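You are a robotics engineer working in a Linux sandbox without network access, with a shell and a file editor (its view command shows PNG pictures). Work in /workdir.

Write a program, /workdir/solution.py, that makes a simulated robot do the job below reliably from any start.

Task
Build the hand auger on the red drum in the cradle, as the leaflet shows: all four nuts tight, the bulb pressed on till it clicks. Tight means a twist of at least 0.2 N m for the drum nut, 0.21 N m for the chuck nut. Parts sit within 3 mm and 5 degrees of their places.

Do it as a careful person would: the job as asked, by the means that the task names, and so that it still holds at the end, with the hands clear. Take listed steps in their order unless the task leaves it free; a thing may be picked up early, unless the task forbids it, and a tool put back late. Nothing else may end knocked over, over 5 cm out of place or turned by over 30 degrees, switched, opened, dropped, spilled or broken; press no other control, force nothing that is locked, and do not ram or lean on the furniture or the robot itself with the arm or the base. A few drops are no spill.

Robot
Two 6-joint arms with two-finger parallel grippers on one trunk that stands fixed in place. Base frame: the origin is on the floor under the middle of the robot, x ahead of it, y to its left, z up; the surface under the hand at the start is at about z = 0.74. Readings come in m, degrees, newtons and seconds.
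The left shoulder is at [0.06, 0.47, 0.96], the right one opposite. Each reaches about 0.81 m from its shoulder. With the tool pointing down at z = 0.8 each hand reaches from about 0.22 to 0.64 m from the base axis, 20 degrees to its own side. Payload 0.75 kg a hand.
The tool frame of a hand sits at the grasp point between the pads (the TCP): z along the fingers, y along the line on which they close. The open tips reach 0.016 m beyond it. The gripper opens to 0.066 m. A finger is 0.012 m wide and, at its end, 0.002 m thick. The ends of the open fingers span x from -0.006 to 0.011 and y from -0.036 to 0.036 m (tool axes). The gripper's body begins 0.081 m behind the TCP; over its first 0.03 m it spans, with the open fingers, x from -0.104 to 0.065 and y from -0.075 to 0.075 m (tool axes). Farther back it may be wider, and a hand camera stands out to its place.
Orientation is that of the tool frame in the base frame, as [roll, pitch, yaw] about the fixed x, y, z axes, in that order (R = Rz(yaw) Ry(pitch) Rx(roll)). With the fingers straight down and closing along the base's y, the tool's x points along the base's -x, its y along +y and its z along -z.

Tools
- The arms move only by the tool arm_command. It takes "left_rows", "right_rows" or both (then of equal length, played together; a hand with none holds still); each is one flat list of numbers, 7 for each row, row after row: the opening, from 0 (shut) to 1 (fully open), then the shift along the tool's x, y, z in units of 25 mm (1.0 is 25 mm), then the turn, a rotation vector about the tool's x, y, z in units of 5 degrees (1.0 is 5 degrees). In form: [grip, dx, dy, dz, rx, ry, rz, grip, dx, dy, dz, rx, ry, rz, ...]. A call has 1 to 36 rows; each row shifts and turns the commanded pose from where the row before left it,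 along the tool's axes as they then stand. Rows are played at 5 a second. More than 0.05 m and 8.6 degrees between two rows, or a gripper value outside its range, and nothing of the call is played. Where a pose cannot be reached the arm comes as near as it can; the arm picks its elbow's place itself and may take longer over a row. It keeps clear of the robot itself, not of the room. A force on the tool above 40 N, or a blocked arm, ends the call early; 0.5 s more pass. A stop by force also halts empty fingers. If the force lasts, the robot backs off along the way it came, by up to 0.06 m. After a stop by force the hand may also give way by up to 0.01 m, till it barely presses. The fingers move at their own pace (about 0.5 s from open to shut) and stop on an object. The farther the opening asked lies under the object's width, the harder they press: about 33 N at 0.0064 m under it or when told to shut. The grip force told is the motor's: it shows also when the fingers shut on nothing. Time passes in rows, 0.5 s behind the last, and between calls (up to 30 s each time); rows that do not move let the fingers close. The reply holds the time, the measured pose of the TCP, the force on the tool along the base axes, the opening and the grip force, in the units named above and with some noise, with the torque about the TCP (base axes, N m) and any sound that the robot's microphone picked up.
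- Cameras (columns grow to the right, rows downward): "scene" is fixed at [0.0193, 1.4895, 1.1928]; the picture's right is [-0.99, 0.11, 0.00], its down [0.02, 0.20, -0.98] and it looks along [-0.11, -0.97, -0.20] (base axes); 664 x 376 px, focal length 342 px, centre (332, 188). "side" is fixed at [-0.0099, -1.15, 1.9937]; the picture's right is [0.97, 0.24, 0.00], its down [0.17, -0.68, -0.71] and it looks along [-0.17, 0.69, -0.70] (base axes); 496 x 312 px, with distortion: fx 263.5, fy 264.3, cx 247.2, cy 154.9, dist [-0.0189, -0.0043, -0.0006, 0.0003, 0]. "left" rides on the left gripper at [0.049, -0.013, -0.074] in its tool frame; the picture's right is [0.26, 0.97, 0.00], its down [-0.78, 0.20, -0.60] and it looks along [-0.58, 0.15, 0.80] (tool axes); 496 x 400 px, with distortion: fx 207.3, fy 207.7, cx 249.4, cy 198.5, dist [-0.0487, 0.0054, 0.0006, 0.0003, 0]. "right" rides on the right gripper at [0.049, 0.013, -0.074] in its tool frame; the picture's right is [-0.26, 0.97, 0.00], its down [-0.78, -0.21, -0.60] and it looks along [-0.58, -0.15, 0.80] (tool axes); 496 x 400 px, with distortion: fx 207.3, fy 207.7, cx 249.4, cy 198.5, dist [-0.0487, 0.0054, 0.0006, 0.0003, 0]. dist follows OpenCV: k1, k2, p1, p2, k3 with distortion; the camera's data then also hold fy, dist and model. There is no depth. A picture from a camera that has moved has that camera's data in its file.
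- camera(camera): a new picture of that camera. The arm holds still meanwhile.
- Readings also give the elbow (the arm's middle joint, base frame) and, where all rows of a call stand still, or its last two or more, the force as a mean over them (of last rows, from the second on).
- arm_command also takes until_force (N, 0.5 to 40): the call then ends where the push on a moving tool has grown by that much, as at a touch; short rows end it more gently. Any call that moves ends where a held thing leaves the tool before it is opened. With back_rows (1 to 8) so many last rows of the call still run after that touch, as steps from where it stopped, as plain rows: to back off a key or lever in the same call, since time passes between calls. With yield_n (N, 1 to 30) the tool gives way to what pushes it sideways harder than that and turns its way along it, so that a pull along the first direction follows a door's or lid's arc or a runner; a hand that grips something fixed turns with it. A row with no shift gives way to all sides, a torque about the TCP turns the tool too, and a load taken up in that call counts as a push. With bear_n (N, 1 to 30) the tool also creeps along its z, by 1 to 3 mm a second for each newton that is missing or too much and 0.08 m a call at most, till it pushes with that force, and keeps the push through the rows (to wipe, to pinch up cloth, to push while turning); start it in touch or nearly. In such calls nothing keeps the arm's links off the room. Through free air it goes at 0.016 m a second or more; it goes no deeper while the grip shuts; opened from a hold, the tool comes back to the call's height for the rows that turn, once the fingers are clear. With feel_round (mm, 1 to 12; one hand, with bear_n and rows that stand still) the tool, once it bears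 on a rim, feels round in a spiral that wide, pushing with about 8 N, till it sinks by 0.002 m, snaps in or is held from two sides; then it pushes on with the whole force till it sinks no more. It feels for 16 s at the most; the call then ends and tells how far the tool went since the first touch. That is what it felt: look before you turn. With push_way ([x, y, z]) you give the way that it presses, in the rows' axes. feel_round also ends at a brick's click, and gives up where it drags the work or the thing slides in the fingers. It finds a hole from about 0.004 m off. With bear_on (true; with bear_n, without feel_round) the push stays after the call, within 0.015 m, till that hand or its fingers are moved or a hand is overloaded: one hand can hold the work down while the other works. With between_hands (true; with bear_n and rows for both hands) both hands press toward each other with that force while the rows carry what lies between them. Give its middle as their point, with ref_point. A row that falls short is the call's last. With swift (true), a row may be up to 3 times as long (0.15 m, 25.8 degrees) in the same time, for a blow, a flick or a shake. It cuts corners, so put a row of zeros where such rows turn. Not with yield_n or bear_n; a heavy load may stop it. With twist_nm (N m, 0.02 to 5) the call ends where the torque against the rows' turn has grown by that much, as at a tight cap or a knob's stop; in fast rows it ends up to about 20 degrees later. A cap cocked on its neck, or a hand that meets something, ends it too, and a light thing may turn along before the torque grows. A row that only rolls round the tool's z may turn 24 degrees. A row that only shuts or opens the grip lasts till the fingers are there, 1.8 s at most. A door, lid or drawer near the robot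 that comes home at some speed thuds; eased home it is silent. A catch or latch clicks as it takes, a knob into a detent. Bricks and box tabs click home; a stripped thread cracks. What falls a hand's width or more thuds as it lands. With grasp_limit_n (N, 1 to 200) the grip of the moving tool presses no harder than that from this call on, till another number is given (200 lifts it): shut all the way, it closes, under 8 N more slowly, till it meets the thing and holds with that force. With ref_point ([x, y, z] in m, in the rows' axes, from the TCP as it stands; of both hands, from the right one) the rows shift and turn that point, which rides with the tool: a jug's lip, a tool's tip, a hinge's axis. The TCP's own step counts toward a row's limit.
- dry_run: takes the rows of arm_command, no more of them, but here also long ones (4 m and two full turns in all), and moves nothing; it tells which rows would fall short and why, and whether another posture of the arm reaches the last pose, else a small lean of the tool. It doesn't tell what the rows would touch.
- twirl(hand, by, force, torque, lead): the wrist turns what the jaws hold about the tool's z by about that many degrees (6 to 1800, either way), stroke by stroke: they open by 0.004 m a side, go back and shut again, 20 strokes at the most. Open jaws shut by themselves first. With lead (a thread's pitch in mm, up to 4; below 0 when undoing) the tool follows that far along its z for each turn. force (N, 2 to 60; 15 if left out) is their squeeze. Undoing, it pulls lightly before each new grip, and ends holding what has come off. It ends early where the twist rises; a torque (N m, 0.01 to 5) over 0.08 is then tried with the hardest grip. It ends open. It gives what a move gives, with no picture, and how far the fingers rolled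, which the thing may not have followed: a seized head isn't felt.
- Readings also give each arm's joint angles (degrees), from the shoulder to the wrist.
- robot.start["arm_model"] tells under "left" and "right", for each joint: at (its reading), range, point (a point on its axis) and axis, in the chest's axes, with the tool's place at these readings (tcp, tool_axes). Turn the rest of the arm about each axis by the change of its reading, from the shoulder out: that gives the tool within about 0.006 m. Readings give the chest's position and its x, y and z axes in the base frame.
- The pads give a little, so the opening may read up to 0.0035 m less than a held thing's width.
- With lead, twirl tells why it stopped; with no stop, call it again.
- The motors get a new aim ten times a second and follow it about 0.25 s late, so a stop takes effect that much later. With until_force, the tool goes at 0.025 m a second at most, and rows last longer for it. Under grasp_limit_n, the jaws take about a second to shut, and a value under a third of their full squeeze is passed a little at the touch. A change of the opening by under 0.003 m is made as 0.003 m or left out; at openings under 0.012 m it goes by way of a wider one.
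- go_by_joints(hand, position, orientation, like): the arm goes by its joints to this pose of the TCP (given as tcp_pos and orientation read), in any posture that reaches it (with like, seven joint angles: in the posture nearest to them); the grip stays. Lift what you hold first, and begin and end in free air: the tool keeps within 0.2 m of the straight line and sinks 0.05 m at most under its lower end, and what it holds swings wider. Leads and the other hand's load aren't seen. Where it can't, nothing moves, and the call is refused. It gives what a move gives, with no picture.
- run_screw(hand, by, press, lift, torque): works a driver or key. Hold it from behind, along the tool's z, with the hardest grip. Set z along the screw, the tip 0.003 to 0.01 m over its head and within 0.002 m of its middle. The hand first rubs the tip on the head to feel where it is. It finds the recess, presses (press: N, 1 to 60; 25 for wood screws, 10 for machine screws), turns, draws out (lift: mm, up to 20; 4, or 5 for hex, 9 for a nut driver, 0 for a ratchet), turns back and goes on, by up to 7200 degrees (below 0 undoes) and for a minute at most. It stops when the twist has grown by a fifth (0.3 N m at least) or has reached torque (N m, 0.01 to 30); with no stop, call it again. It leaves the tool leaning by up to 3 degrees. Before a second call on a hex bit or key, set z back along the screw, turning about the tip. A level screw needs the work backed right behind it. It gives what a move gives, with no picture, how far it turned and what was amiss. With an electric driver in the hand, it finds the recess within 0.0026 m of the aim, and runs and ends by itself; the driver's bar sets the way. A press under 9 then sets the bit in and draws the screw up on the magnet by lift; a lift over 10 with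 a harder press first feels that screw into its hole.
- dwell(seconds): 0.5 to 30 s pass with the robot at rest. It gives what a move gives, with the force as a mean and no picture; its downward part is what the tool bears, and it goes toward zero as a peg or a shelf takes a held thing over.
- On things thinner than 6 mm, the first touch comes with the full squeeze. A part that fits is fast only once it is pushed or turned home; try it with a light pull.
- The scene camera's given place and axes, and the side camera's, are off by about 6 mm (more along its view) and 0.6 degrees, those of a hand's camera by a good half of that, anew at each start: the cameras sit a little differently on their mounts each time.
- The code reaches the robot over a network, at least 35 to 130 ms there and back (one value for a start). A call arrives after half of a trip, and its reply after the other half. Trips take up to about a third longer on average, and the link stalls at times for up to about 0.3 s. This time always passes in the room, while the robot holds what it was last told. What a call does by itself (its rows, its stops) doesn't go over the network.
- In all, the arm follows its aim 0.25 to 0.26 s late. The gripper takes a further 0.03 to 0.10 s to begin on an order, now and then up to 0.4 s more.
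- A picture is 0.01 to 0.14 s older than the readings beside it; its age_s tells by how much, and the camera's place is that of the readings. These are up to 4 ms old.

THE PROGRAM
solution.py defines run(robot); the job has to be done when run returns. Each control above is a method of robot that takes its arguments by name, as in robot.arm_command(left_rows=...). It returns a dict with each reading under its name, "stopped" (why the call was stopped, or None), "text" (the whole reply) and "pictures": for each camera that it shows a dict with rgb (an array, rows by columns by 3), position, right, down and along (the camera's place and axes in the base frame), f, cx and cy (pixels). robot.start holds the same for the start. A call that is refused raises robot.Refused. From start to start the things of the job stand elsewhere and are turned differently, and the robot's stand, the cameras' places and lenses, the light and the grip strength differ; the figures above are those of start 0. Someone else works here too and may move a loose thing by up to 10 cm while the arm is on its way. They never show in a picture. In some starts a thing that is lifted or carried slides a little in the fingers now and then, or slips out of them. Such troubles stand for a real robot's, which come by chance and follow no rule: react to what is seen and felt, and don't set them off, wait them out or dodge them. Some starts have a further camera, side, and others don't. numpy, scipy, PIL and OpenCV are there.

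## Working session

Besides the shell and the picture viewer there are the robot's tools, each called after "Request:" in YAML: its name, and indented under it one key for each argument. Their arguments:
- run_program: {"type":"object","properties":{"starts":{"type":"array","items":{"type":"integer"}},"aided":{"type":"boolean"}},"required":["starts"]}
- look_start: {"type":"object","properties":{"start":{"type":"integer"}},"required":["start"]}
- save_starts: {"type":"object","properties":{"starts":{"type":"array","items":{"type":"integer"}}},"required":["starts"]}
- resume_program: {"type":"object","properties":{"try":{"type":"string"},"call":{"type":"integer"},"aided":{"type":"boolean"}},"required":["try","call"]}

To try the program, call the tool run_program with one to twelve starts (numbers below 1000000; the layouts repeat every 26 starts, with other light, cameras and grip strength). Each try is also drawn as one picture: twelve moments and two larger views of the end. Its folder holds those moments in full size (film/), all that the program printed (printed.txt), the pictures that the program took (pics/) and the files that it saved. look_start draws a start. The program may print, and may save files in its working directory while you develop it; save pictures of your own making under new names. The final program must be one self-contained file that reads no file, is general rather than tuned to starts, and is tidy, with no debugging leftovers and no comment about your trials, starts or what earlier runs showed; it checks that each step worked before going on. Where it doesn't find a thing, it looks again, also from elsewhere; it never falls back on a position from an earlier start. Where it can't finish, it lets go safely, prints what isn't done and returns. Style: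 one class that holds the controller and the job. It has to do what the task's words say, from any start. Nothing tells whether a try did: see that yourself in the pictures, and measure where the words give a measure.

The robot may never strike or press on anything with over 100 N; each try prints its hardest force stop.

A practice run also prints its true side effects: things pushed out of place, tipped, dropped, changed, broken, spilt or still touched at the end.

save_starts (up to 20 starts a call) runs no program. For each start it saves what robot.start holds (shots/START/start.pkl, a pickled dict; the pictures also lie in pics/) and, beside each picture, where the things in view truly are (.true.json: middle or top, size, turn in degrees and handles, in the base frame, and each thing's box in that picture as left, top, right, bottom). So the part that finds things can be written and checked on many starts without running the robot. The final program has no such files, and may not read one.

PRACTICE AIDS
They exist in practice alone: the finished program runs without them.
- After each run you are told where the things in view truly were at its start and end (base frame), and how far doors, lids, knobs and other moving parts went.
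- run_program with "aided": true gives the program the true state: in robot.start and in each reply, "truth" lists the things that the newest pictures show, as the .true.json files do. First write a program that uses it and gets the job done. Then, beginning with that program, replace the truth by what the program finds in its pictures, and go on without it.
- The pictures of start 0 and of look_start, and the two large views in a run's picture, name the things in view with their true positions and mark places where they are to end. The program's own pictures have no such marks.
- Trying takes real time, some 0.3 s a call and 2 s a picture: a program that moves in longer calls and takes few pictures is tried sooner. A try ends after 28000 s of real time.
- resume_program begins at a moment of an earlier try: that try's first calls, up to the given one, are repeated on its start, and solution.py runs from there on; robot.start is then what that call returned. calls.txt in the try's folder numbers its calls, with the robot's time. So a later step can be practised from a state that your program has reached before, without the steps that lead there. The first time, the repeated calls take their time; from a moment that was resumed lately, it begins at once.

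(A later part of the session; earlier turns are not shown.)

```bash
cd /workdir/dev; cat shapes.py space.py hand.py harness.py; cat ../tmp/f.sh
```

```text
# ---------------------------------------------------------------- the parts (mm, from the middle of each one's foot)

RIM, STUD_CIRCLE, HOVER, MARGIN = 0.803, 82.0, 0.04, 0.012
NUT_SEAT, STUD_TOP, COLLAR, SHOULDER, NECK_TOP, CABLE_TOP = 0.0043, 0.0193, 0.0547, 0.1105, 0.1259, 0.177
LUGS, HANDLE, CABLE_SLACK = (0, 120, 240), -111, {'cover': 0.6 * MM, 'collet': 0.25 * MM}
TILTS, AZIMUTHS = np.arange(-45, 141, 5), np.arange(0, 360, 5)
ATTITUDES = np.array([[attitude(azimuth, tilt) for azimuth in AZIMUTHS] for tilt in TILTS])
USUAL = np.tile(((TILTS >= 10) & (TILTS <= 70))[:, None], (2, 1, 1))


def lug(azimuth, low, high):
    outline = [(65.6, 11.7), (65.6, -11.7)] + [polar(9.7, angle)[:2] + [STUD_CIRCLE, 0] for angle in (-90, -45, 0, 45, 90)]
    return hull([turn('z', azimuth) @ [x, y, z] for x, y in outline for z in (low, high)])


def hold(height, width, pad=PAD, aside=0, out=0):
    """A way to grip a part: across a width, with a point of the pads at a height on its axis, aside from that or out along x.

    It lists the tool's poses in the part's frame, by tilt and azimuth.
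    """
    points = np.array([polar(aside, azimuth + 90, height) + [out, 0, 0] for azimuth in AZIMUTHS]) * MM
    return Bag(tools=pose(points - ATTITUDES @ pad, ATTITUDES), width=width * MM, pad=pad, aside=aside)


def misses(points, posts):
    radial = np.hypot(points[:, :1] - posts[:, 0], points[:, 1:2] - posts[:, 1]) - posts[:, 2]
    return np.maximum(radial, np.maximum(points[:, 2:] - posts[:, 4], posts[:, 3] - points[:, 2:])).min() > 0.003


def kind(name, shape, posts, holds=(), tilt=35, period=0, weight=0.0, least=0.45):
    """A kind of part.

    Posts are upright cylinders (x, y, radius, foot, top) that hold it, for keeping clear. It is built in with the first of its
    holds, best with the hand at that tilt; the others get it out of tight places. It looks the same after a turn by its period.
    A close look must rate it at least so well.
    """
    posts = np.array(posts, float) * MM
    for way in holds:
        body = np.vstack([hand_points(1, way.width + MARGIN), BODY_POINTS[-1][-60:]])
        way.weight = weight
        way.clear = np.array([[bool(way.aside) or misses(carry(tool, body), posts) for tool in row[:None if period == 360 else 1]]
                              for row in way.tools])
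    return Bag(name=name, shape=shape, posts=posts, holds=holds, width=holds and holds[0].width, tilt=tilt, period=period,
               weight=weight, least=least, bulk=posts[0, 2] + 0.02 * (period == 360))


def around(radius, low, high):
    return [(*polar(STUD_CIRCLE, azimuth)[:2], radius, low, high) for azimuth in LUGS]


DRUM = kind('drum',
            [lathe([(0, -18.5), (66.9, -18.5), (66.9, 0), (64.7, 0), (64.7, -16.5), (0, -16.5)])]
            + [lug(azimuth, -5.5, 0) for azimuth in LUGS]
            + [lathe([(0, 0), (2.65, 0), (2.65, 18.6), (1.95, 19.3), (0, 19.3)], polar(STUD_CIRCLE, azimuth)) for azimuth in LUGS],
            [(0, 0, 67, -19, 0), (0, 0, 57, -63, -19)] + around(11, -6, 0) + around(3, 0, 19.5)
            + [(x, y, 22, -63, -19) for x in (-37, 37) for y in (-37, 37)]
            + [(x, y, 19, -63, -54) for x in (-26, 0, 26) for y in (-62, 62)], period=120)
COIL = kind('coil',
            [lathe([(38.6, 0), (59.4, 0), (61.2, 1.7), (61.2, 28.6), (59.4, 30.3), (38.6, 30.3)]),
             lathe([(0, 58), (2.6, 58), (2.6, 196), (0, 196)])],
            [(0, 0, 64, 0, 31), (0, 0, 40, 30, 42), (0, 0, 20, 30, 54), (0, 0, 3.2, 0, 196)],
            [hold(175, 5.2)], tilt=25, weight=5.2, least=0.38)
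CABLE = COIL.shape[1:]
COVER = kind('cover',
             [lathe([(0, 0), (67, 0), (67, 15.3), (18.5, 50.3), (18.5, 54.7), (12.1, 54.7), (12.1, 110.5), (9.6, 110.5),
                     (9.6, 125.9), (4, 125.9), (4, 90), (0, 90)])]
             + [lug(azimuth, 0, 4.3) for azimuth in LUGS]
             + [lathe([(0, 4.3), (3.4, 4.3), (3.4, 4.31), (0, 4.31)], polar(STUD_CIRCLE, azimuth)) for azimuth in LUGS],
             [(0, 0, radius, 0, 15.3 + 0.72 * (68.5 - radius)) for radius in (67, 64, 61, 57, 53, 48, 43, 37, 31, 24)]
             + [(0, 0, 18.5, 0, 55), (0, 0, 12.1, 0, 111), (0, 0, 9.6, 0, 126)] + around(10, 0, 4.5),
             [hold(97, 24.2)], tilt=45, period=120, weight=1.0)
RING = kind('ring', [lathe([(12.7, 0), (21, 0), (21, 8.3), (12.7, 8.3)])], [(0, 0, 21, 0, 8.5)],
            [hold(6.5, 42, NIP), hold(7, 8.3, NIP, 16.8), hold(7, 8.3, NIP, -16.8)], tilt=45)
GRIP = kind('grip',
            [lathe([(12.9, 0), (19.1, 0), (19.1, 45), (12.9, 45)]),
             hull([(x, side * y, z) for x, low, high in ((16.5, 11.6, 42.4), (114.5, 0, 25.7)) for side in (1, -1)
                   for y, z in ((11.3, low + 1.5), (11.3, high - 1.5), (9.8, low), (9.8, high))])],
            [(0, 0, 19.3, 0, 45.5)] + [(x, 0, 13, 13 - 0.13 * x, 46 - 0.16 * x) for x in range(26, 110, 10)],
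            [hold(28, 38.2), hold(25, 22.6, out=55), hold(18, 22.6, out=95)], tilt=42, period=360, weight=0.8)
RAKE_FACES = [pose([-0.1145, 0, 0])] + [pose([-0.0113, 0, 0], turn('z', side)) @ pose([-0.1, 0, 0]) for side in (90, -90)]
COLLET = kind('collet', [lathe([(3.2, 0), (7.9, 0), (7.9, 9.3), (6.4, 14), (3.2, 14)])], [(0, 0, 8, 0, 14)],
              [hold(7, 15.8, NIP)], tilt=40)
NUT = kind('nut', [lathe([(3.2, 0), (6.4, 0), (6.4, 5.7), (11.6, 5.7), (12.45, 6.5), (12.45, 14.1), (11.6, 15), (3.2, 15)])],
           [(0, 0, 12.5, 5.7, 15), (0, 0, 6.5, 0, 6)], [hold(13, 24.9, NIP)])
CHUCK = kind('chuck', [lathe([(3.8, 0), (15.1, 0), (16, 0.9), (16, 28.8), (8.9, 35.9), (3.8, 35.9)])],
             [(0, 0, 16, 0, 31), (0, 0, 12, 0, 36)], [hold(19, 32), hold(25, 32, NIP)], tilt=40, least=0.3)
BULB = kind('bulb', [lathe([(0, 0), (6.7, 0), (6.7, 12.7), (5.3, 12.7), (9, 22), (11.5, 30), (10.4, 38), (5.4, 45.1), (0, 45.1)])],
            [(0, 0, 12, 20, 47), (0, 0, 7, 0, 20)], [hold(30, 23), hold(32, 23, NIP)], tilt=40, least=0.33)


def upright(place):
    return place[2, 2] > 0.95


def post_points(posts):
    return np.array([[x, y, 0] + polar(radius, angle, z) for x, y, radius, foot, top in posts for angle in range(0, 360, 20)
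                     for z in np.linspace(foot, top, 2 + int((top - foot) / 0.02))])


def posts_of(kind, place):
    """The posts that hold a part at a place."""
    if upright(place):
        middles = carry(place, kind.posts[:, :3] * [1, 1, 0])
        return np.c_[middles[:, :2], kind.posts[:, 2], kind.posts[:, 3:] + place[2, 3]]
    points = carry(place, post_points(kind.posts))
    middle = points[:, :2].mean(0)
    return np.array([[*middle, np.linalg.norm(points[:, :2] - middle, axis=1).max(), TABLE, points[:, 2].max()]])


def step(kind, seat, low, entry, level=0.0):
    """A part's seat in the drum's frame, and the level at which it meets the first tight place.

    It is let go between its seat and low above that, and comes in with its foot at entry.
    """
    return Bag(kind=kind, seat=seat, low=low, high=entry - seat[2, 3], level=level)


STEPS = [step(COIL, pose(-UP * 0.019), 0, 0.036), step(COVER, pose(), 0, 0.195),
         *[step(NUT, pose(polar(STUD_CIRCLE * MM, azimuth, NUT_SEAT)), 0.007, 0.04) for azimuth in LUGS],
         step(RING, pose(UP * COLLAR), 0.035, 0.192, NECK_TOP),
         step(GRIP, pose(UP * (COLLAR + 0.0083), turn('z', HANDLE)), 0.02, 0.192, NECK_TOP),
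         step(COLLET, pose(UP * NECK_TOP), 0, 0.192, CABLE_TOP), step(CHUCK, pose(UP * SHOULDER), 0.008, 0.192, CABLE_TOP - 0.03),
         step(BULB, pose(UP * (CABLE_TOP - 0.0085)), 0, 0.196)]


# ---------------------------------------------------------------- room

GRID_STEP, FAR = 0.004, 0.07
GRID = [np.arange(low, high, GRID_STEP, dtype=np.float32) for low, high in ((0.1, 0.86), (-0.7, 0.7), (0.736, 1.06))]
TABLE = 0.740


def bare_space():
    """Distances, up to FAR, from the robot's stand."""
    return np.repeat(np.minimum(np.maximum(GRID[0][:, None, None] - 0.165, GRID[2] - 0.9), FAR), len(GRID[1]), 1)


def stamp(space, posts):
    """Puts upright cylinders (x, y, radius, foot, top) into a grid of distances."""
    for x, y, radius, foot, top in posts:
        spans = (x - radius, x + radius), (y - radius, y + radius), (foot, top)
        box = tuple(slice(*np.searchsorted(line, (low - FAR, high + FAR))) for line, (low, high) in zip(GRID, spans))
        xs, ys, zs = (line[part] for line, part in zip(GRID, box))
        radial, upright = np.hypot(xs[:, None, None] - x, ys[:, None] - y) - radius, np.maximum(zs - top, foot - zs)
        np.minimum(space[box], np.maximum(radial.astype(np.float32), upright.astype(np.float32)), out=space[box])
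    return space


def gaps(space, points):
    """How far each point is from what stands on the table."""
    cells = (points.reshape(-1, 3) - [line[0] for line in GRID]) / GRID_STEP
    return map_coordinates(space, cells.T, order=1, mode='nearest').reshape(points.shape[:-1])


def clearance(space, places, points):
    """How far some points stay from everything, the table included, at each of some places."""
    points = points @ places[:, :3, :3].transpose(0, 2, 1) + places[:, None, :3, 3]
    return np.minimum(gaps(space, points), points[..., 2] - TABLE).min(1)


# ---------------------------------------------------------------- the gripper

FINGERS = [[hull([(x, side * y, z) for x, y, z in [(-3.1, 0, 16), (6.65, 0, 16), (-3.1, 1.9, 16), (6.65, 1.9, 16),
                                                    (-27, 6.6, -50), (22, 6.6, -50), (-27, 31, -50), (20, 31, -50)]]),
            hull([(x, side * y, z) for x, z in [(12, -24), (27, -33), (32, -42), (30, -51), (24, -75), (-22, -75), (-27, -50)]
                  for y in (1.6 - z / 10, 34)])] for side in (1, -1)]
FINGER_EDGES = [[wire([(-3.75, side * 0.13, 14.2), (-19, side * 4.4, -28)], [(-0.7, 0, 16), (4.2, 0, 16)],
                      [(7.2, side * 3.2, 13.1), (11.7, side * 13.1, -9.2)])] for side in (1, -1)]


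def box_points(x, y, z, spacing):
    """Points (m) on the faces of a box whose spans are given in mm."""
    lines = [np.linspace(low, high, int(np.ceil(abs(high - low) / spacing)) + 1) for low, high in (x, y, z)]
    points = np.stack(np.meshgrid(*lines), -1).reshape(-1, 3)
    return points[((points == points.min(0)) | (points == points.max(0))).any(1)] * MM


def finger_points():
    depths = [-75, -50, -33, -20, 16]
    bounds = [(-22, -27, -21, -16.1, -3.1), (24, 32, 27, 13.9, 6.7), (9, 6.6, 4.9, 3.6, 0), (34, 34, 25, 17.9, 1.9)]
    slices = []
    for z in (16, 12, 8, 3, -2, -8, -14, -20, -27, -34, -42, -50, -62, -75):
        x0, x1, y0, y1 = (np.interp(z, depths, bound) for bound in bounds)
        slices.append(box_points((x0, x1), (y0, y1), (z, z), 6 if z > -25 else 11))
    return np.vstack(slices)


FINGER_POINTS = finger_points()
BODY_POINTS = {side: np.vstack([box_points(*spans, 12) for spans in [
    ((-15, 33), (-75, 75), (-105, -75)), ((-40, 25), (-25, 25), (-225, -105)),
    ((-110, -40), (-21, 21), (-140, -85)), ((42, 66), (-24 * side, 0), (-92, -69))]]) for side in (1, -1)}
FOREARM_RADIUS = 0.042
HAND_BALLS = np.array([(0, 0, 0, 35), (0, 0, -45, 60), (0, 0, -90, 80), (-80, 0, -110, 45), (0, 0, -150, 50), (0, 0, -210, 50)]) * MM
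PAD, NIP, TIP = np.array([[1, 0, 7], [3, 0, 12.5], [6.65, 0, 16]]) * MM
FLANK = np.array([0.4, 11.6, -6]) * MM


def hand_points(side, opening):
    finger = FINGER_POINTS + [0, opening / 2, 0]
    return np.vstack([finger, finger * [1, -1, 1], BODY_POINTS[side]])


def finger_places(mount, opening):
    """The poses of the two fingers in the hand camera's frame."""
    return [inverse(mount) @ pose([0, side * opening / 2, 0]) for side in (1, -1)]


def fit_mount(views, mount):
    """The hand camera's true pose on the tool, from pictures of the fingers at several openings, the widest first."""
    def moved(x):
        return nudged(mount, np.r_[x[:3] * MM, x[3:]])

    def layout(x):
        return [(view, shape, place, ()) for view in views
                for shape, place in zip(FINGER_EDGES, finger_places(moved(x), view.opening))]

    wide, narrow = (cv2.GaussianBlur(view.rgb, (0, 0), 1) + 1 for view in views[:2])
    gain = np.median((narrow / wide).reshape(-1, 3), axis=0)
    change = np.minimum(4 * np.linalg.norm(narrow / gain - wide, axis=2), 100).astype(np.float32)
    tip, seen = np.array([0.002, 0, 0.016]), []
    for view, shape, place, _ in layout(np.zeros(6))[2:4]:
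        shift = best_shift(Bag(rgb=cv2.merge([change] * 3)), contour(view, shape, place), 16)[0]
        seen.append(project(view, carry(place, tip)) + shift)
    spread = np.array([3, 3, 3, 0.2, 0.2, 0.2])
    rough = least_squares(lambda x: np.r_[(np.array([project(view, carry(place, tip)) for view, _, place, _ in layout(x)[2:4]])
                                           - seen).ravel(), x / spread], np.zeros(6)).x
    found = fit(layout, 2 * spread, (3, 2, 1.5, 1.2), rough)
    return moved(found.x), found.score


def hand_at(place, point, azimuth, tilt):
    """The tool's pose that has a point of the tool at a place."""
    rotation = attitude(azimuth, tilt)
    return pose(place - rotation @ point, rotation)


def nip_of(tilt):
    """The point of a leaning tool that is level with its tips and upright under the middle of what they pinch."""
    return TIP + (5.1 - 0.135 * tilt) * MM * turn('y', tilt) @ [-1, 0, 0]


def pinch_at(top, azimuth, tilt, lean):
    """The tool's pose that has its tips at the top of a drum nut's rim; leant sideways, it pinches the rim across its corners."""
    middle, sink = 4.7 * MM, 12.2 * MM * abs(np.tan(np.radians(lean)))
    return pose(top - UP * middle, turn('z', azimuth) @ turn('x', lean)) @ hand_at(UP * (middle - sink), nip_of(tilt), 0, tilt)


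def flank_span(lean):
    """How far a leaning finger's flank reaches to either side."""
    return sorted(np.sign(lean) * min(0.67 / np.cos(np.radians(lean)), 1) * np.array([-0.011, 0.015]))


def flank_at(place, facing, lean, side):
    """The tool's pose that has a finger's outer flank upright at a place, seen from an azimuth, and leant along it."""
    normal, along = unit(np.array([0, side, 0.441])), unit(np.array([0, -0.441 * side, 1]))
    inward, down = -polar(1, facing), turn('z', facing) @ turn('x', -lean) @ -UP
    rotation = np.c_[inward, down, np.cross(inward, down)] @ np.c_[normal, along, np.cross(normal, along)].T
    return pose(place - rotation @ (FLANK * [1, side, 1]), rotation)
import os; os.environ["OMP_NUM_THREADS"]=os.environ["OPENBLAS_NUM_THREADS"]="1"

import pickle, time, sys, os, json, glob, traceback
T0 = time.time()
np.set_printoptions(precision=2, suppress=True, linewidth=170)
KINDS = {k.name: k for k in (DRUM, COIL, COVER, RING, GRIP, COLLET, NUT, CHUCK, BULB)}
NAMES = {'auger drum': DRUM, 'cable coil': COIL, 'drum cover': COVER, 'thrust ring': RING, 'pistol grip': GRIP, 'cable collet': COLLET,
         'drum nut': NUT, 'chuck nut': CHUCK, 'auger bulb': BULB}
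def notes(j): return [l for l in j.reply['text'].split('\n') if l and not l.startswith(('left_', 'right_', 'chest', 'clock', 'left joints', 'right joints', 'taken', 'stopped', 'stops so'))]
class Spy:
    def __init__(s, robot, calls=0):
        s.robot = robot; s.start = robot.start; s.Refused = robot.Refused; s.calls = calls; s.log = []; s.truth = robot.start.get('truth'); s.tag = ''
    def __getattr__(s, name):
        def call(**kw):
            assert time.time() - T0 < 6000, 'too long'
            r = getattr(s.robot, name)(**kw); s.calls += 1
            if r.get('truth') is not None and name == 'camera': s.truth = r['truth']
            s.log.append(dict(n=s.calls, name=name, kw=kw, tag=s.tag, r={k: v for k, v in r.items() if k not in ('pictures',)}))
            if r.get('stopped'): print(f'  [{s.calls}] stopped:', r['stopped'][:100], flush=True)
            elif name != 'camera' and 'short' in r.get('text', ''): print(f'  [{s.calls}] short:', [l[:150] for l in r['text'].split('\n') if 'short' in l], flush=True)
            for l in r.get('text', '').split('\n'):
                if 'sound' in l or 'heard' in l: print(f'  [{s.calls}]', l[:150], flush=True)
            return r
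        return call
def mm(v): return (np.asarray(v) * 1000).round(1)
def r2(v): return np.round(v, 2)
def union(truths):
    out = []
    for T in truths:
        for t in T or []:
            if not any(o['name'] == t['name'] and np.allclose(o['centre'], t['centre'], atol=.004) for o in out): out.append(t)
    return out
def mid(k, p): return carry(p, UP * k.posts[:, 4].max() / 2)
def place_of(t):
    k = NAMES[t['name']]; c = np.array(t['centre']); p = np.r_[c[:2], t['foot_top_z'][0]]; yaw = t['yaw']
    if k is DRUM: return pose([c[0] - .012, c[1], RIM])
    if k is COVER: yaw += 90; p -= polar(.012, yaw)
    if k is GRIP: p -= polar(.0475, yaw)
    if t['tilt'] > 60: R = max((turn('z', yaw) @ turn('x', s * t['tilt']) for s in (1, -1)), key=lambda R: R[:2, 2] @ ((-1, -1) if k is COLLET else (1, 1))); return pose(c - R[:, 2] * t['size'][2] / 2, R)
    return pose(p, turn('z', yaw))
class Dev(Job):
    count = 0
    def __init__(s, robot):
        s.t0 = time.time(); s.c0 = time.process_time(); super().__init__(Spy(robot))
    def look(s, arm):
        v = super().look(arm); v.n = s.robot.calls; v.tag = s.robot.tag; v.truth = s.robot.truth
        w = Bag(**vars(v)); w.rgb = v.rgb.astype(np.uint8); w.arm = arm.name; w.screens = None; w.tool = s.tool(arm); w.mount = arm.mount; w.offsets = arm.offsets
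        w.things = [(t.kind.name, t.place.copy()) for t in s.things]; w.held = arm.held and (arm.held.kind.name, arm.held.grasp.copy())
        with open('views.pkl', 'ab') as f: pickle.dump(w, f)
        return v
    def say(s, *a): print(f'[{s.robot.calls} {s.reply["clock"]:.0f}s {time.time() - s.t0:.0f} {time.process_time() - s.c0:.0f}]', *a, flush=True)
    def dump(s): pickle.dump(s.robot.log, open('log.pkl', 'wb'))
    def mark(s, name):
        d = {k: v for k, v in vars(s).items() if k not in ('robot', 'reply', 'clutter')}; d['clutter'] = np.clip(s.clutter * 2000, -100, 127).round().astype(np.int8)
        import zlib; open(f'state_{name}.pkl', 'wb').write(zlib.compress(pickle.dumps((s.robot.calls, d)), 1)); s.say('MARK', name); s.dump()
    @classmethod
    def resume(c, robot, path):
        import zlib; s = c.__new__(c); calls, d = pickle.loads(zlib.decompress(open(path, 'rb').read())); vars(s).update(d); s.clutter = s.clutter.astype(np.float32) / 2000
        s.robot = Spy(robot, calls); s.t0 = time.time(); s.c0 = time.process_time(); s.sense(robot.start); s.drum.kind = DRUM
        for t, st in zip(s.parts, STEPS):
            t.kind, t.step = st.kind, st
            if hasattr(t, 'hold'): t.hold = min(t.kind.holds, key=lambda w: abs(w.tools - t.hold.tools).sum())
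        return s
    def thing(s, kind, k=0): return [t for t in s.parts if t.kind is kind][k]
    def near(s, kind, at, T=None):
        c = [t for t in T or s.robot.truth or [] if NAMES.get(t['name']) is kind]
        return min(c, key=lambda t: np.linalg.norm(np.array(t['centre']) - at)) if c else None
    def tru(s, kind, at):
        t = s.near(kind, at); return t and (t['centre'], t['yaw'], t['tilt'])
    def err(s, thing, T=None):
        if thing.place is None: return 'NONE'
        t = s.near(thing.kind, thing.place[:3, 3], T); up = round(np.degrees(np.arccos(np.clip(thing.place[2, 2], -1, 1))))
        return (f'up{up} ' if up > 3 else '') + (f'e{mm(mid(thing.kind, thing.place) - mid(thing.kind, place_of(t))).round()}' + (f' tilt{t["tilt"]}' if t['tilt'] > 3 else '') if t else '')
    def persist(s, action, *things):
        name = f'{s.count:02d}{action.__name__}'; s.robot.tag = name; s.say('=====', name, *[t.kind.name for t in things])
        def noisy(*a):
            try: return action(*a)
            except (Trouble, s.robot.Refused) as e: s.say('TROUBLE', e, [f.name for f in traceback.extract_tb(e.__traceback__)][1:]); raise
        r = super().persist(noisy, *things); s.count += 1; s.mark(name[:2]); return r
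    def steps(s): return super().steps()[s.count:getattr(s, 'upto', None)]
    def recover(s):
        e = sys.exc_info()[1]; s.say('recover', e or '', [a.held and a.held.kind.name for a in s.arms]); return super().recover()
    def find_drum(s, views):
        super().find_drum(views); s.say('drum', s.err(s.drum, union([v.truth for v in views])), s.drum.place is not None and (mm(s.drum.place[:3, 3]), r2(heading(s.drum.place[:3, 0]))), len(s.sightings))
    def locate(s, views):
        r = super().locate(views); T = union([v.truth for v in views][::-1])
        s.say('locate', len(views), ' | '.join(f'{t.kind.name} {t.rating:.2f} {s.err(t, T)}' for t in s.parts if t.seat is None)); return r
    def find(s, thing):
        p = thing.place; super().find(thing); s.say('find', thing.kind.name, 'moved', p is not None and mm((thing.place - p)[:3, 3]).round(), r2(thing.rating), s.err(thing))
    def plan(s, thing, goal, *a):
        r = super().plan(thing, goal, *a); W = thing.place @ r.grasp
        s.say('plan', thing.kind.name, mm(thing.place[:3, 3]).round(), r.arm.name, 'cost', r2(r.cost), 'hold', [w is r.way for w in thing.kind.holds].index(True), 'tilt', round(np.degrees(np.arctan2(W[2, 0], W[2, 2])) % 360 - 180), 'az', round(wrap(heading(W[:3, 1]) - 90)), 'direct' if r.target is goal else ('via', mm(r.target.place[:3, 3]), r2(r.target.place[:3, 2]))); return r
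    def confirm(s, thing, views, reach, least):
        p = thing.place[:3, 3]; f = refine(thing.kind, thing.place, views, reach); r = super().confirm(thing, views, reach, least); s.say('  confirm', r, mm(f.place[:3, 3] - p), r2(f.scores), s.err(thing)); return r
    def gauge_grasp(s, arm):
        r = super().gauge_grasp(arm); f = arm.held; W = s.tool(arm) @ arm.held.grasp
        s.say('  grasp', mm(r), r2(f.score), 'open', arm.opening, s.reply[arm.name + '_grip_force'], 'lean', np.degrees(W[:2, 2]).round(1), s.err(Bag(kind=arm.held.kind, place=W)), *(('yaw', round(heading(W[:3, 0])), (s.tru(arm.held.kind, W[:3, 3]) or [0, 0])[1]) if arm.held.kind.period else ())); return r
    def inspect(s, arm, witness=None, part=None):
        f = super().inspect(arm, witness, part); x = f.x
        s.say('  inspect', mm(x[:3]), x[3:6].round(1), 'cable', mm(x[6:8]), *(('part', mm(x[8:11]), x[11:14].round(1)) if arm.held else ()), *(('wit', mm(x[14:17])) if witness else ()), r2(f.scores), *(('seat', mm(part.seat[2, 3]), *([r2(heading(part.seat[:3, 0]))] if part.kind is GRIP else []), s.tru(part.kind, part.place[:3, 3])) if part else ())); return f
    def settle(s, arm, tool, point=PAD, *a, **k):
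        r = super().settle(arm, tool, point, *a, **k); s.last_settle = mm(s.miss(arm, tool, point)[:3]); return r
    def lower(s, arm, goal, point, *a):
        r = super().lower(arm, goal, point, *a); s.say('  lower', s.last_settle if hasattr(s, 'last_settle') else '', '->', mm(s.miss(arm, goal, point)[:3]), 'foot z', mm((s.tool(arm) @ arm.held.grasp)[2, 3] - s.drum.place[2, 3]), 'F', s.reply[arm.name + '_force']); return r
    def bring(s, arm, goal):
        r = super().bring(arm, goal); s.say('  bring az', round(heading(s.tool(arm)[:3, 1]) - 90), 'q', arm.q.round(), 'turned', round(heading(r[:3, 0]))); return r
    def wrench(s, arm, thing, path, push, rows, idle):
        r = super().wrench(arm, thing, path, push, rows, idle); s.say('  wrench', r2(r), 'idle', r2(idle[[0, -1]]), s.last_open); return r
    def twist(s, arm):
        s.last_open = arm.opening; return super().twist(arm)
    last_open = 0
    def bear(s, arm, tool, point, forces, give):
        r = super().bear(arm, tool, point, forces, give); s.say('  bear', r, mm(s.miss(arm, tool, point)[:3])); return r
    def plan_swing(s, thing):
        r = super().plan_swing(thing); s.say('  plan swing', r[0].name, 'from', r2(heading(thing.seat[:3, 0])), 'by', r2(r[2])); return r
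    def plan_rake(s, thing, rake):
        r = super().plan_rake(thing, rake); s.say('  plan rake', r2(r[0]), *((len(r[1]), mm(r[1][0][:3, 3]), [round(heading(r[1][k][:3, 0])) for k in (0, -1)], 'end', mm(r[2][:3, 3])) if r[1] else ())); return r
    def plan_roll(s, thing):
        r = super().plan_roll(thing); s.say('  plan roll', r[0].name, r2(r[1:])); return r
    def plan_pinch(s, *a):
        r = super().plan_pinch(*a); s.say('  plan pinch', r2(r.cost), *((r.arm.name, r.tilt, r.azimuths[[0, -1]].round(), 'lean', r.lean) if r.cost < np.inf else ())); return r
def run(robot):
    out = sys.stdout; sys.stdout = open('out.txt', 'w', buffering=1)
    j = begin(robot)
    try: main(j)
    except Exception: traceback.print_exc(file=sys.stdout); print('CRASH', file=out)
    finally: j.dump(); j.say('end', 'MB', __import__('resource').getrusage(0).ru_maxrss // 1024); sys.stdout = out; print('steps done', j.count)
#!/bin/sh
# f.sh RUN FROM TO
sed -n "/===== $2/,/MARK ${3:-$2}/p" /workdir/runs/$1/out.txt | sed -E 's/^\[([0-9]+) ([0-9]+)s [0-9]+ [0-9]+\]/\1 \2s/; s/ +/ /g; s/\[ /[/g; s/cable \[[^]]*\] //; s/np.float64//g' | grep -v "^ *File\|^ *~\|^ *\^" | cut -c1-${4:-200}
```

```bash
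cd /workdir/dev; cat scan.py sight.py; cat ../tmp/rp.py
```

```text
# ---------------------------------------------------------------- what lies on the table

HIDDEN, BARE, WOOD, RED, BRASS, DARK, LIGHT = range(7)
COLOURS = {name: np.array(weights, np.float32) for names, weights in [
    (('drum', 'cover'), (0, 0, 0, 1, 0, 0, 0)), (('coil', 'grip', 'nut'), (0, 0, 0, 0, 0, 1, 0.45)),
    (('collet',), (0, 0, 0.6, 0.3, 1, 0.25, 0)), (('ring', 'chuck'), (0, 0, 0, 0, 0, 0.2, 1)),
    (('bulb',), (0, 0, 0, 0, 0, 0.6, 1))] for name in names}
BOARD, BOSS = 0.749, 0.0056
SPOTS = np.stack(np.meshgrid(GRID[0], GRID[1], [np.float32(0)], indexing='ij'), -1)[:, :, 0]


def label(view):
    """Sorts the pixels by their colour against the table's, which is the commonest greenish one on the table's plane."""
    logs = np.log(cv2.GaussianBlur(view.rgb, (0, 0), 0.8) + 6)
    tones = np.dstack([logs.mean(2), logs[..., 0] - logs[..., 1], logs[..., 2] - logs[..., 1]])
    rows, columns = np.mgrid[2:len(logs):4, 2:logs.shape[1]:4]
    rays = rays_of(view, np.c_[columns.ravel(), rows.ravel()])
    hidden = (np.isfinite(depth_of(view.screens, rays)) | (rays[:, 1] > 0.5)).reshape(rows.shape)
    hidden = cv2.dilate(hidden.astype(np.uint8), np.ones((5, 5)))
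    rays = rays @ view.pose[:3, :3].T
    feet = view.pose[:3, 3] + rays * (TABLE - view.pose[2, 3]) / np.minimum(rays[:, 2:], -1e-6)
    some = tones[rows, columns][(hidden == 0) & (abs(feet[:, :2] - [0.47, 0]) < [0.22, 0.36]).all(1).reshape(rows.shape)]
    some = some[(abs(some[:, 1:] + 0.08) < 0.17).all(1)]
    table = np.array([5, -0.08, -0.08])
    if len(some) > 20:
        table = np.median(some[np.argsort(some[:, 1:].sum(1) - 0.05 * some[:, 0])[:len(some) // 3]], 0)
    for radius in (0.03, 0.03, 0.03):
        near = some[np.linalg.norm(some[:, 1:] - table[1:], axis=1) < radius]
        table = np.median(near, 0) if len(near) > 20 else table
    light, red, blue = np.moveaxis(tones - table, 2, 0)
    rough = np.hypot(cv2.Sobel(light, -1, 1, 0), cv2.Sobel(light, -1, 0, 1)) / 8
    tint = np.hypot(*(cv2.GaussianBlur(cast, (0, 0), 1) for cast in (red, blue)))
    view.labels = np.select(
        [cv2.resize(hidden, logs.shape[1::-1], interpolation=cv2.INTER_NEAREST) > 0, red > 0.55, blue < -0.22 - 0.5 * red,
         (red > 0.17) & (blue < -0.09), light < -0.72, (red + blue > 0.05) & (red - blue < 0.12) | (tint < 0.1) & (rough > 0.08)],
        [HIDDEN, RED, BRASS, WOOD, DARK, LIGHT], BARE).astype(np.uint8)


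def votes(views, height):
    """How many of the views see each spot of a level with each label."""
    counts = np.zeros(SPOTS.shape[:2] + (7,), np.float32)
    for view in views:
        points = carry(inverse(view.pose).astype(np.float32), SPOTS + np.float32([0, 0, height]))
        pixels = np.where(points[..., 2:] > 0.4 * np.linalg.norm(points, axis=2, keepdims=True), project(view, points), -9)
        counts += np.eye(7, dtype=np.float32)[cv2.remap(view.labels, pixels.astype(np.float32), None, cv2.INTER_NEAREST)]
    counts[..., HIDDEN] = 0
    return counts


def silhouette(view, kind, place):
    """The window of a picture that holds a part, and the part's pixels in it; None if it is out of view."""
    seen = inverse(view.pose) @ place
    points = carry(seen, post_points(kind.posts))
    corners = project(view, points[points[:, 2] > 0.4 * np.linalg.norm(points, axis=1)])
    if len(corners):
        low, high = np.maximum(corners.min(0) - 8, 0).astype(int), np.minimum(corners.max(0) + 8, view.labels.shape[::-1]).astype(int)
        stride = 1 + (high - low).max() // 70
        if (high - low).min() > 8:
            window = slice(low[1], high[1], stride), slice(low[0], high[0], stride)
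            rows, columns = np.mgrid[window]
            rays = rays_of(view, np.c_[columns.ravel(), rows.ravel()])
            depth = depth_of([(kind.shape, seen)], rays)
            heights = carry(inverse(seen), rays * np.minimum(depth, 9)[:, None])[:, 2]
            return Bag(window=window, inside=np.isfinite(depth).reshape(rows.shape).astype(np.uint8), stride=stride,
                       brass=(np.isfinite(depth) & (heights < BOSS) & (kind is NUT)).reshape(rows.shape))
    return None


def grown(shown, pixels):
    size = 2 * int(np.ceil(pixels / shown.stride)) + 1
    return cv2.dilate(shown.inside, cv2.getStructuringElement(cv2.MORPH_ELLIPSE, (size, size))) > 0


def likeness(view, kind, place):
    """How much more a part's outline has its colours than a band around it, and the share of it that is in sight."""
    shown = silhouette(view, kind, place)
    if shown is None:
        return 0.0, 0.0
    labels = view.labels[shown.window]
    matches = np.where(shown.brass, COLOURS['collet'][labels], COLOURS[kind.name][labels])
    inside, band = matches[(shown.inside > 0) & (labels != HIDDEN)], matches[grown(shown, 5) & ~grown(shown, 2) & (labels != HIDDEN)]
    if len(inside) < 12 or len(band) < 6:
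        return 0.0, 0.0
    edge = np.r_[shown.inside[[0, -1]].ravel(), shown.inside[:, [0, -1]].ravel()].mean()
    return inside.mean() - band.mean(), len(inside) / shown.inside.sum() * max(1 - 4 * edge, 0)


def blank(view, kind, place):
    """Hides the pixels that a part accounts for."""
    shown = silhouette(view, kind, place)
    if shown:
        box = tuple(slice(part.start, part.stop) for part in shown.window)
        labels = view.labels[box]
        covered = cv2.resize(grown(shown, 2.5).astype(np.uint8), labels.shape[::-1], interpolation=cv2.INTER_NEAREST) > 0
        labels[covered & ((COLOURS[kind.name][labels] > 0.4) | (labels == LIGHT) | (labels == BRASS) & (kind is NUT))] = HIDDEN


def rests(kind, toppled, stride=30):
    """The poses in which a part stands, or else may lie, on a level at the origin."""
    if not toppled:
        return [pose(rotation=turn('z', yaw)) for yaw in np.arange(0, kind.period or 1, 10)]
    top = kind.posts[:, 4].max()
    if kind is GRIP:
        ways = [turn('z', yaw) @ turn('x', roll) for yaw in range(0, 360, 10) for roll in (90, -90, 180)]
    else:
        tilts = {'bulb': (76,), 'nut': (47, 75, 90)}.get(kind.name, (90,))
        ways = [turn('z', yaw) @ turn('y', tilt) for yaw in range(0, 360, stride) for tilt in tilts] + [turn('x', 180)]
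    return [pose(-(way @ UP * top / 2) * [1, 1, 0] - UP * (post_points(kind.posts) @ way[2]).min(), way) for way in ways]


def within(shape, points):
    """Which points lie in a shape."""
    inside = np.zeros(len(points), bool)
    for solid in shape:
        if solid.outline is None:
            inside |= (points @ solid.planes[:, :3].T + solid.planes[:, 3] < 0).all(1)
            continue
        radii, heights = np.linalg.norm((points - solid.at)[:, :2], axis=1), points[:, 2] - solid.at[2]
        crossed = [((z0 > heights) != (z1 > heights)) & (radii < r0 + (heights - z0) * (r1 - r0) / (z1 - z0))
                   for (r0, z0), (r1, z1) in zip(solid.outline, np.roll(solid.outline, -1, 0)) if z0 != z1]
        inside |= np.sum(crossed, 0) % 2 > 0
    return inside


def candidates(views, kind, toppled, allowed):
    """The places where a part's cross-sections best fit the spots that have its colours, the best first."""
    levels, scores, foot = {}, [], RIM if kind is DRUM else TABLE
    poses, points = rests(kind, toppled), post_points(kind.posts)
    reach = int(np.linalg.norm(points[:, :2], axis=1).max() / GRID_STEP) + (12 if toppled else 5)
    cells = np.mgrid[-reach:reach + 1, -reach:reach + 1, :1][..., 0].reshape(3, -1).T * GRID_STEP
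    for rest in poses:
        top = min(carry(rest, points)[:, 2].max(), 0.046)
        scores.append(0)
        for height in (-0.0175, -0.003) if kind is DRUM else (0.003, 0.003 * (top // 0.006), 0.003 * (top // 0.0035)):
            if height not in levels:
                counts = votes(views, foot + height)
                levels[height] = (counts @ np.sqrt(COLOURS[kind.name]) / (counts.sum(2) + 0.3)) ** 2
            inside = within(kind.shape, carry(inverse(rest), cells + UP * height)).reshape(2 * reach + 1, -1)
            if inside.any():
                band = (distance_transform_edt(~inside) < 3.2) & ~inside
                scores[-1] += cv2.filter2D(levels[height], -1, inside / inside.sum() - band / band.sum()) * allowed
    best, way = np.max(scores, 0), np.argmax(scores, 0)
    peaks = np.argwhere((best == cv2.dilate(best, np.ones((7, 7)))) & (best > max(0.3 * best.max(), 0.06)))
    peaks = sorted(map(tuple, peaks), key=lambda peak: -best[peak])
    return [pose(SPOTS[peak] + UP * foot) @ poses[way[peak]] for peak in peaks]


def refine(kind, place, views, reach):
    """Fits a resting thing's place, which may be off by some reach, to the edges in some views."""
    anchor, spread = UP * kind.posts[0, 3:].mean(), np.array([4, 4, 3]) * MM
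    normal, offset = np.diag(1 / spread ** 2), np.zeros(3)
    for view in views:
        seen = inverse(view.pose) @ place
        edges, middle = contour(view, kind.shape, seen, view.screens), carry(seen, anchor)
        if len(edges.local) > 10:
            scale = view.focal[0] / np.linalg.norm(middle)
            ray = view.pose[:3, :3] @ rays_of(view, project(view, middle) + best_shift(view, edges, max(4, int(reach * scale)))[0])
            across = (np.eye(3) - np.outer(ray, ray)) * scale ** 2
            normal += across
            offset += across @ (view.pose[:3, 3] - carry(place, anchor))

    def moved(x):
        return nudged(place @ pose(anchor), x) @ pose(-anchor)

    lean = 0.3 if upright(place) else 3
    found = fit(lambda x: [(view, kind.shape, inverse(view.pose) @ moved(x), view.screens) for view in views],
                [*spread, lean, lean, 0.001 if abs(place[2, 2]) > 0.95 and not kind.period else 4 + 2 * lean],
                (4, 3, 2, 1.5, 1.5), np.r_[np.linalg.solve(normal, offset), 0, 0, 0])
    found.place = moved(found.x)
    return found


def best_views(kind, place, views):
    """Up to four of some views that show a part at a place, the fullest and nearest first."""
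    shares = np.array([likeness(view, kind, place)[1] for view in views])
    near = [np.linalg.norm(view.pose[:3, 3] - place[:3, 3]) for view in views]
    return [views[k] for k in np.argsort(near - shares)[:4] if shares[k] > 0.5 * shares.max()]


def weigh(kind, place, views):
    """Fits a guess at a part's place to the views that show it best, and rates the outcome by colours and edges."""
    views, large = best_views(kind, place, views), kind.bulk > 0.03
    if not views:
        return Bag(rating=0.0, place=place)

    def promise(guess):
        total = 0.0
        for view in views[:2]:
            seen = inverse(view.pose) @ guess
            shift, score = best_shift(view, contour(view, kind.shape, seen, view.screens, 4 if large else 2), 20 if large else 8)
            total += score + (0 if large else likeness(view, kind, view.pose @ aimed(view, seen, shift))[0])
        return total

    def rated(guess):
        found = refine(kind, guess, views, 0.03 if large else 0.007)
        colours, shares = np.array([likeness(view, kind, found.place) for view in views]).T
        found.colour = colours @ shares / (shares.sum() + 0.02)
        found.rating = (found.colour + found.score) / 2 - 0.05 * (not upright(guess)) - 0.1 * (guess[2, 2] < -0.5)
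        return found

    centre = kind.posts[:, :3].mean(0) * [1, 1, 0] + UP * kind.posts[:, 4].max() / 2
    if kind.period:
        middle = carry(place, centre)
        return rated(max((pose(middle, turn('z', yaw)) @ pose(-middle) @ place
                          for yaw in (range(-60, 60, 6) if kind is COVER else range(-18, 19, 6))), key=promise))
    found = rated(place)
    if abs(place[2, 2]) > 0.95 or found.colour < 0.15:
        return found
    ground = pose([*carry(found.place, centre)[:2], carry(place, post_points(kind.posts))[:, 2].min()])
    guesses = sorted((ground @ rest for rest in rests(kind, True, 20)[:-1]), key=promise)[-4:]
    return max(found, *map(rated, guesses), key=lambda option: option.rating)


def table_top(counts):
    """The spots within the table's outline, and those on a board."""
    seen = counts.sum(2) + 0.3
    bare = cv2.morphologyEx((counts[..., BARE] / seen > 0.6).astype(np.uint8), cv2.MORPH_OPEN, np.ones((5, 5)))
    count, pieces, stats, _ = cv2.connectedComponentsWithStats(bare)
    near = np.bincount(pieces[(abs(SPOTS[..., :2] - [0.47, 0]) < [0.2, 0.3]).all(2)], minlength=count)
    bare &= near[pieces] > 0
    wood = (counts[..., WOOD] / seen > 0.6).astype(np.uint8)
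    boards = cv2.findContours(cv2.morphologyEx(wood, cv2.MORPH_OPEN, np.ones((7, 7))), cv2.RETR_EXTERNAL, cv2.CHAIN_APPROX_SIMPLE)[0]
    table = cv2.fillConvexPoly(np.zeros_like(bare), cv2.convexHull(cv2.findNonZero(bare)), 1) if bare.any() else bare
    return table > 0, (cv2.fillPoly(np.zeros_like(bare), [cv2.convexHull(board) for board in boards], 1) > 0) & (table > 0)


def clutter_of(views, allowed, boards):
    """A grid of distances from the boards and from whatever else the views cannot see past; that is taken to taper upward."""
    solid, tops = allowed.copy(), np.zeros(allowed.shape, np.float32)
    for height in TABLE + np.arange(0.008, 0.1, 0.008):
        counts = votes(views, height)
        solid &= counts[..., RED:].sum(2) > 5 * counts[..., BARE:RED].sum(2) + 1
        tops[solid] = height + 0.006 if height < TABLE + 0.09 else 1.05
    solid = cv2.morphologyEx((tops > 0).astype(np.uint8), cv2.MORPH_OPEN, np.ones((2, 2))) > 0
    tops = np.maximum(np.minimum(tops, TABLE + 0.035 + 1.3 * GRID_STEP * distance_transform_edt(solid)) * solid, BOARD * boards)
    space = bare_space()
    for top in np.r_[BOARD, TABLE + np.arange(0.014, 0.06, 0.008), TABLE + np.arange(0.07, 0.3, 0.025)]:
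        if (tops >= top - 0.004).any():
            aside = (distance_transform_edt(tops < top - 0.004) - 0.5) * GRID_STEP
            np.minimum(space, np.maximum(aside[..., None], GRID[2] - top).astype(np.float32), out=space)
    return space


def aimed(view, place, shift):
    """A pose swung about the camera so that it moves by some pixels in the picture."""
    middle = place[:3, 3]
    axis = np.cross(unit(middle), rays_of(view, project(view, middle) + shift))
    return pose(rotation=spin(np.degrees(axis))) @ place


def edge_score(view, edges):
    if edges.outer.sum() < 8:
        return 0.0
    offset, trust = match_edges(view, edges, 2)
    return (trust * (abs(offset) < 1.5))[edges.outer].mean()


def sight(view, shape, place, reach, yaws=(0,)):
    """A large thing's pose in the camera's frame, from a guess that may be off by reach pixels and by one of some yaws."""
    edges = contour(view, shape, place, view.screens, 5)
    if len(edges.local) < 20:
        return Bag(score=0.0)
    place = aimed(view, place, best_shift(view, edges, reach)[0])
    spread = [0.01, 0.01, 0.015, 4, 4, 4]
    for reaches in ((6, 4), (4, 3, 2, 1.5, 1.5)):
        turned = [place @ pose(rotation=turn('z', yaw)) for yaw in yaws]
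        place = max(turned, key=lambda guess: edge_score(view, contour(view, shape, guess, view.screens, 4)))
        found = fit(lambda x: [(view, shape, nudged(place, x), view.screens)], spread, reaches)
        found.place = place = nudged(place, found.x)
    return found
import sys; sys.path[:0]=['/workdir/tmp','/workdir/dev']
exec(open('/workdir/dev/full.py').read()+open('/workdir/dev/harness.py').read())
from dbg import overlay, sheet
from tt import *
def load_views(run):
    V=[]; f=open(f'/workdir/runs/{run}/views.pkl','rb')
    while True:
        try: V.append(pickle.load(f))
        except EOFError: break
    return V
def ready(w):
    v=Bag(**vars(w)); v.rgb=w.rgb.astype(np.float32); v.screens=list(zip(FINGERS,finger_places(w.mount,w.opening))); v.mount=inverse(w.tool)@w.pose; return v
class Rb:
    Refused=Exception
def replay(run,state,C=None):
    r=Rb(); r.start=pickle.load(open(f'/workdir/shots/{int(run.split("start")[1])%26}/start.pkl','rb'))
    j=(C or Dev).resume(r,f'/workdir/runs/{run}/state_{state}.pkl'); j.V={v.n:v for v in load_views(run)}; j.queue=[]
    def look(arm):
        w=j.V[j.queue.pop(0)]; assert w.arm==arm.name; v=Bag(**vars(w)); v.rgb=w.rgb.astype(np.float32); v.arm=arm; arm.q=v.q; arm.opening=v.opening
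        v.pose=j.eye(arm); v.mount=inverse(j.tool(arm))@v.pose; v.screens=list(zip(FINGERS,finger_places(arm.mount,arm.opening))); j.robot.truth=w.truth; return v
    j.look=look; return j
def arm_of(j,n): return next(a for a in j.arms if a.name==j.V[n].arm)
LAST={}
_fit=fit
def fit(layout,*a,**k):
    r=_fit(layout,*a,**k); r.items=layout(r.x); return r
def show(items,scale=480,label=None,margin=15):
    out=[]
    for v in {id(i[0]):i[0] for i in items}.values():
        out.append(overlay(v,[contour(*i) for i in items if i[0] is v],scale,margin,label=label))
    return out
def believed(w,scale=1.0):
    v=ready(w); it=[]
    for n,p in w.things:
        if not (w.held and n==w.held[0] and n!='nut'): it.append((KINDS[n].shape,inverse(v.pose)@p))
    if w.held: it.append((KINDS[w.held[0]].shape,inverse(v.mount)@w.held[1]))
    return overlay(v,[contour(v,s,p,v.screens+[o for o in it if o[1] is not p]) for s,p in it],scale,label=f'{w.n} {w.tag}')
def gauged(i):
    run=rundir(i).split('/')[-1]; d=pickle.load(open(rundir(i)+'/state_gauged.pkl','rb'))[1]; V=load_views(run)
    j=Job.__new__(Job)
    for v in V:
        a=next(a for a in d['arms'] if a.name==v.arm); v.rgb=v.rgb.astype(np.float32); v.arm=a; v.pose=j.eye(a,v.q); v.mount=inverse(j.tool(a,v.q))@v.pose
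        v.screens=list(zip(FINGERS,finger_places(a.mount,v.opening)))
    return V,d
PAL=np.array([(0,0,0),(150,200,150),(60,110,160),(0,0,255),(0,230,255),(90,40,40),(255,255,255)],np.uint8)
def lab_img(v): return cv2.rotate(PAL[v.labels],cv2.ROTATE_180)
```

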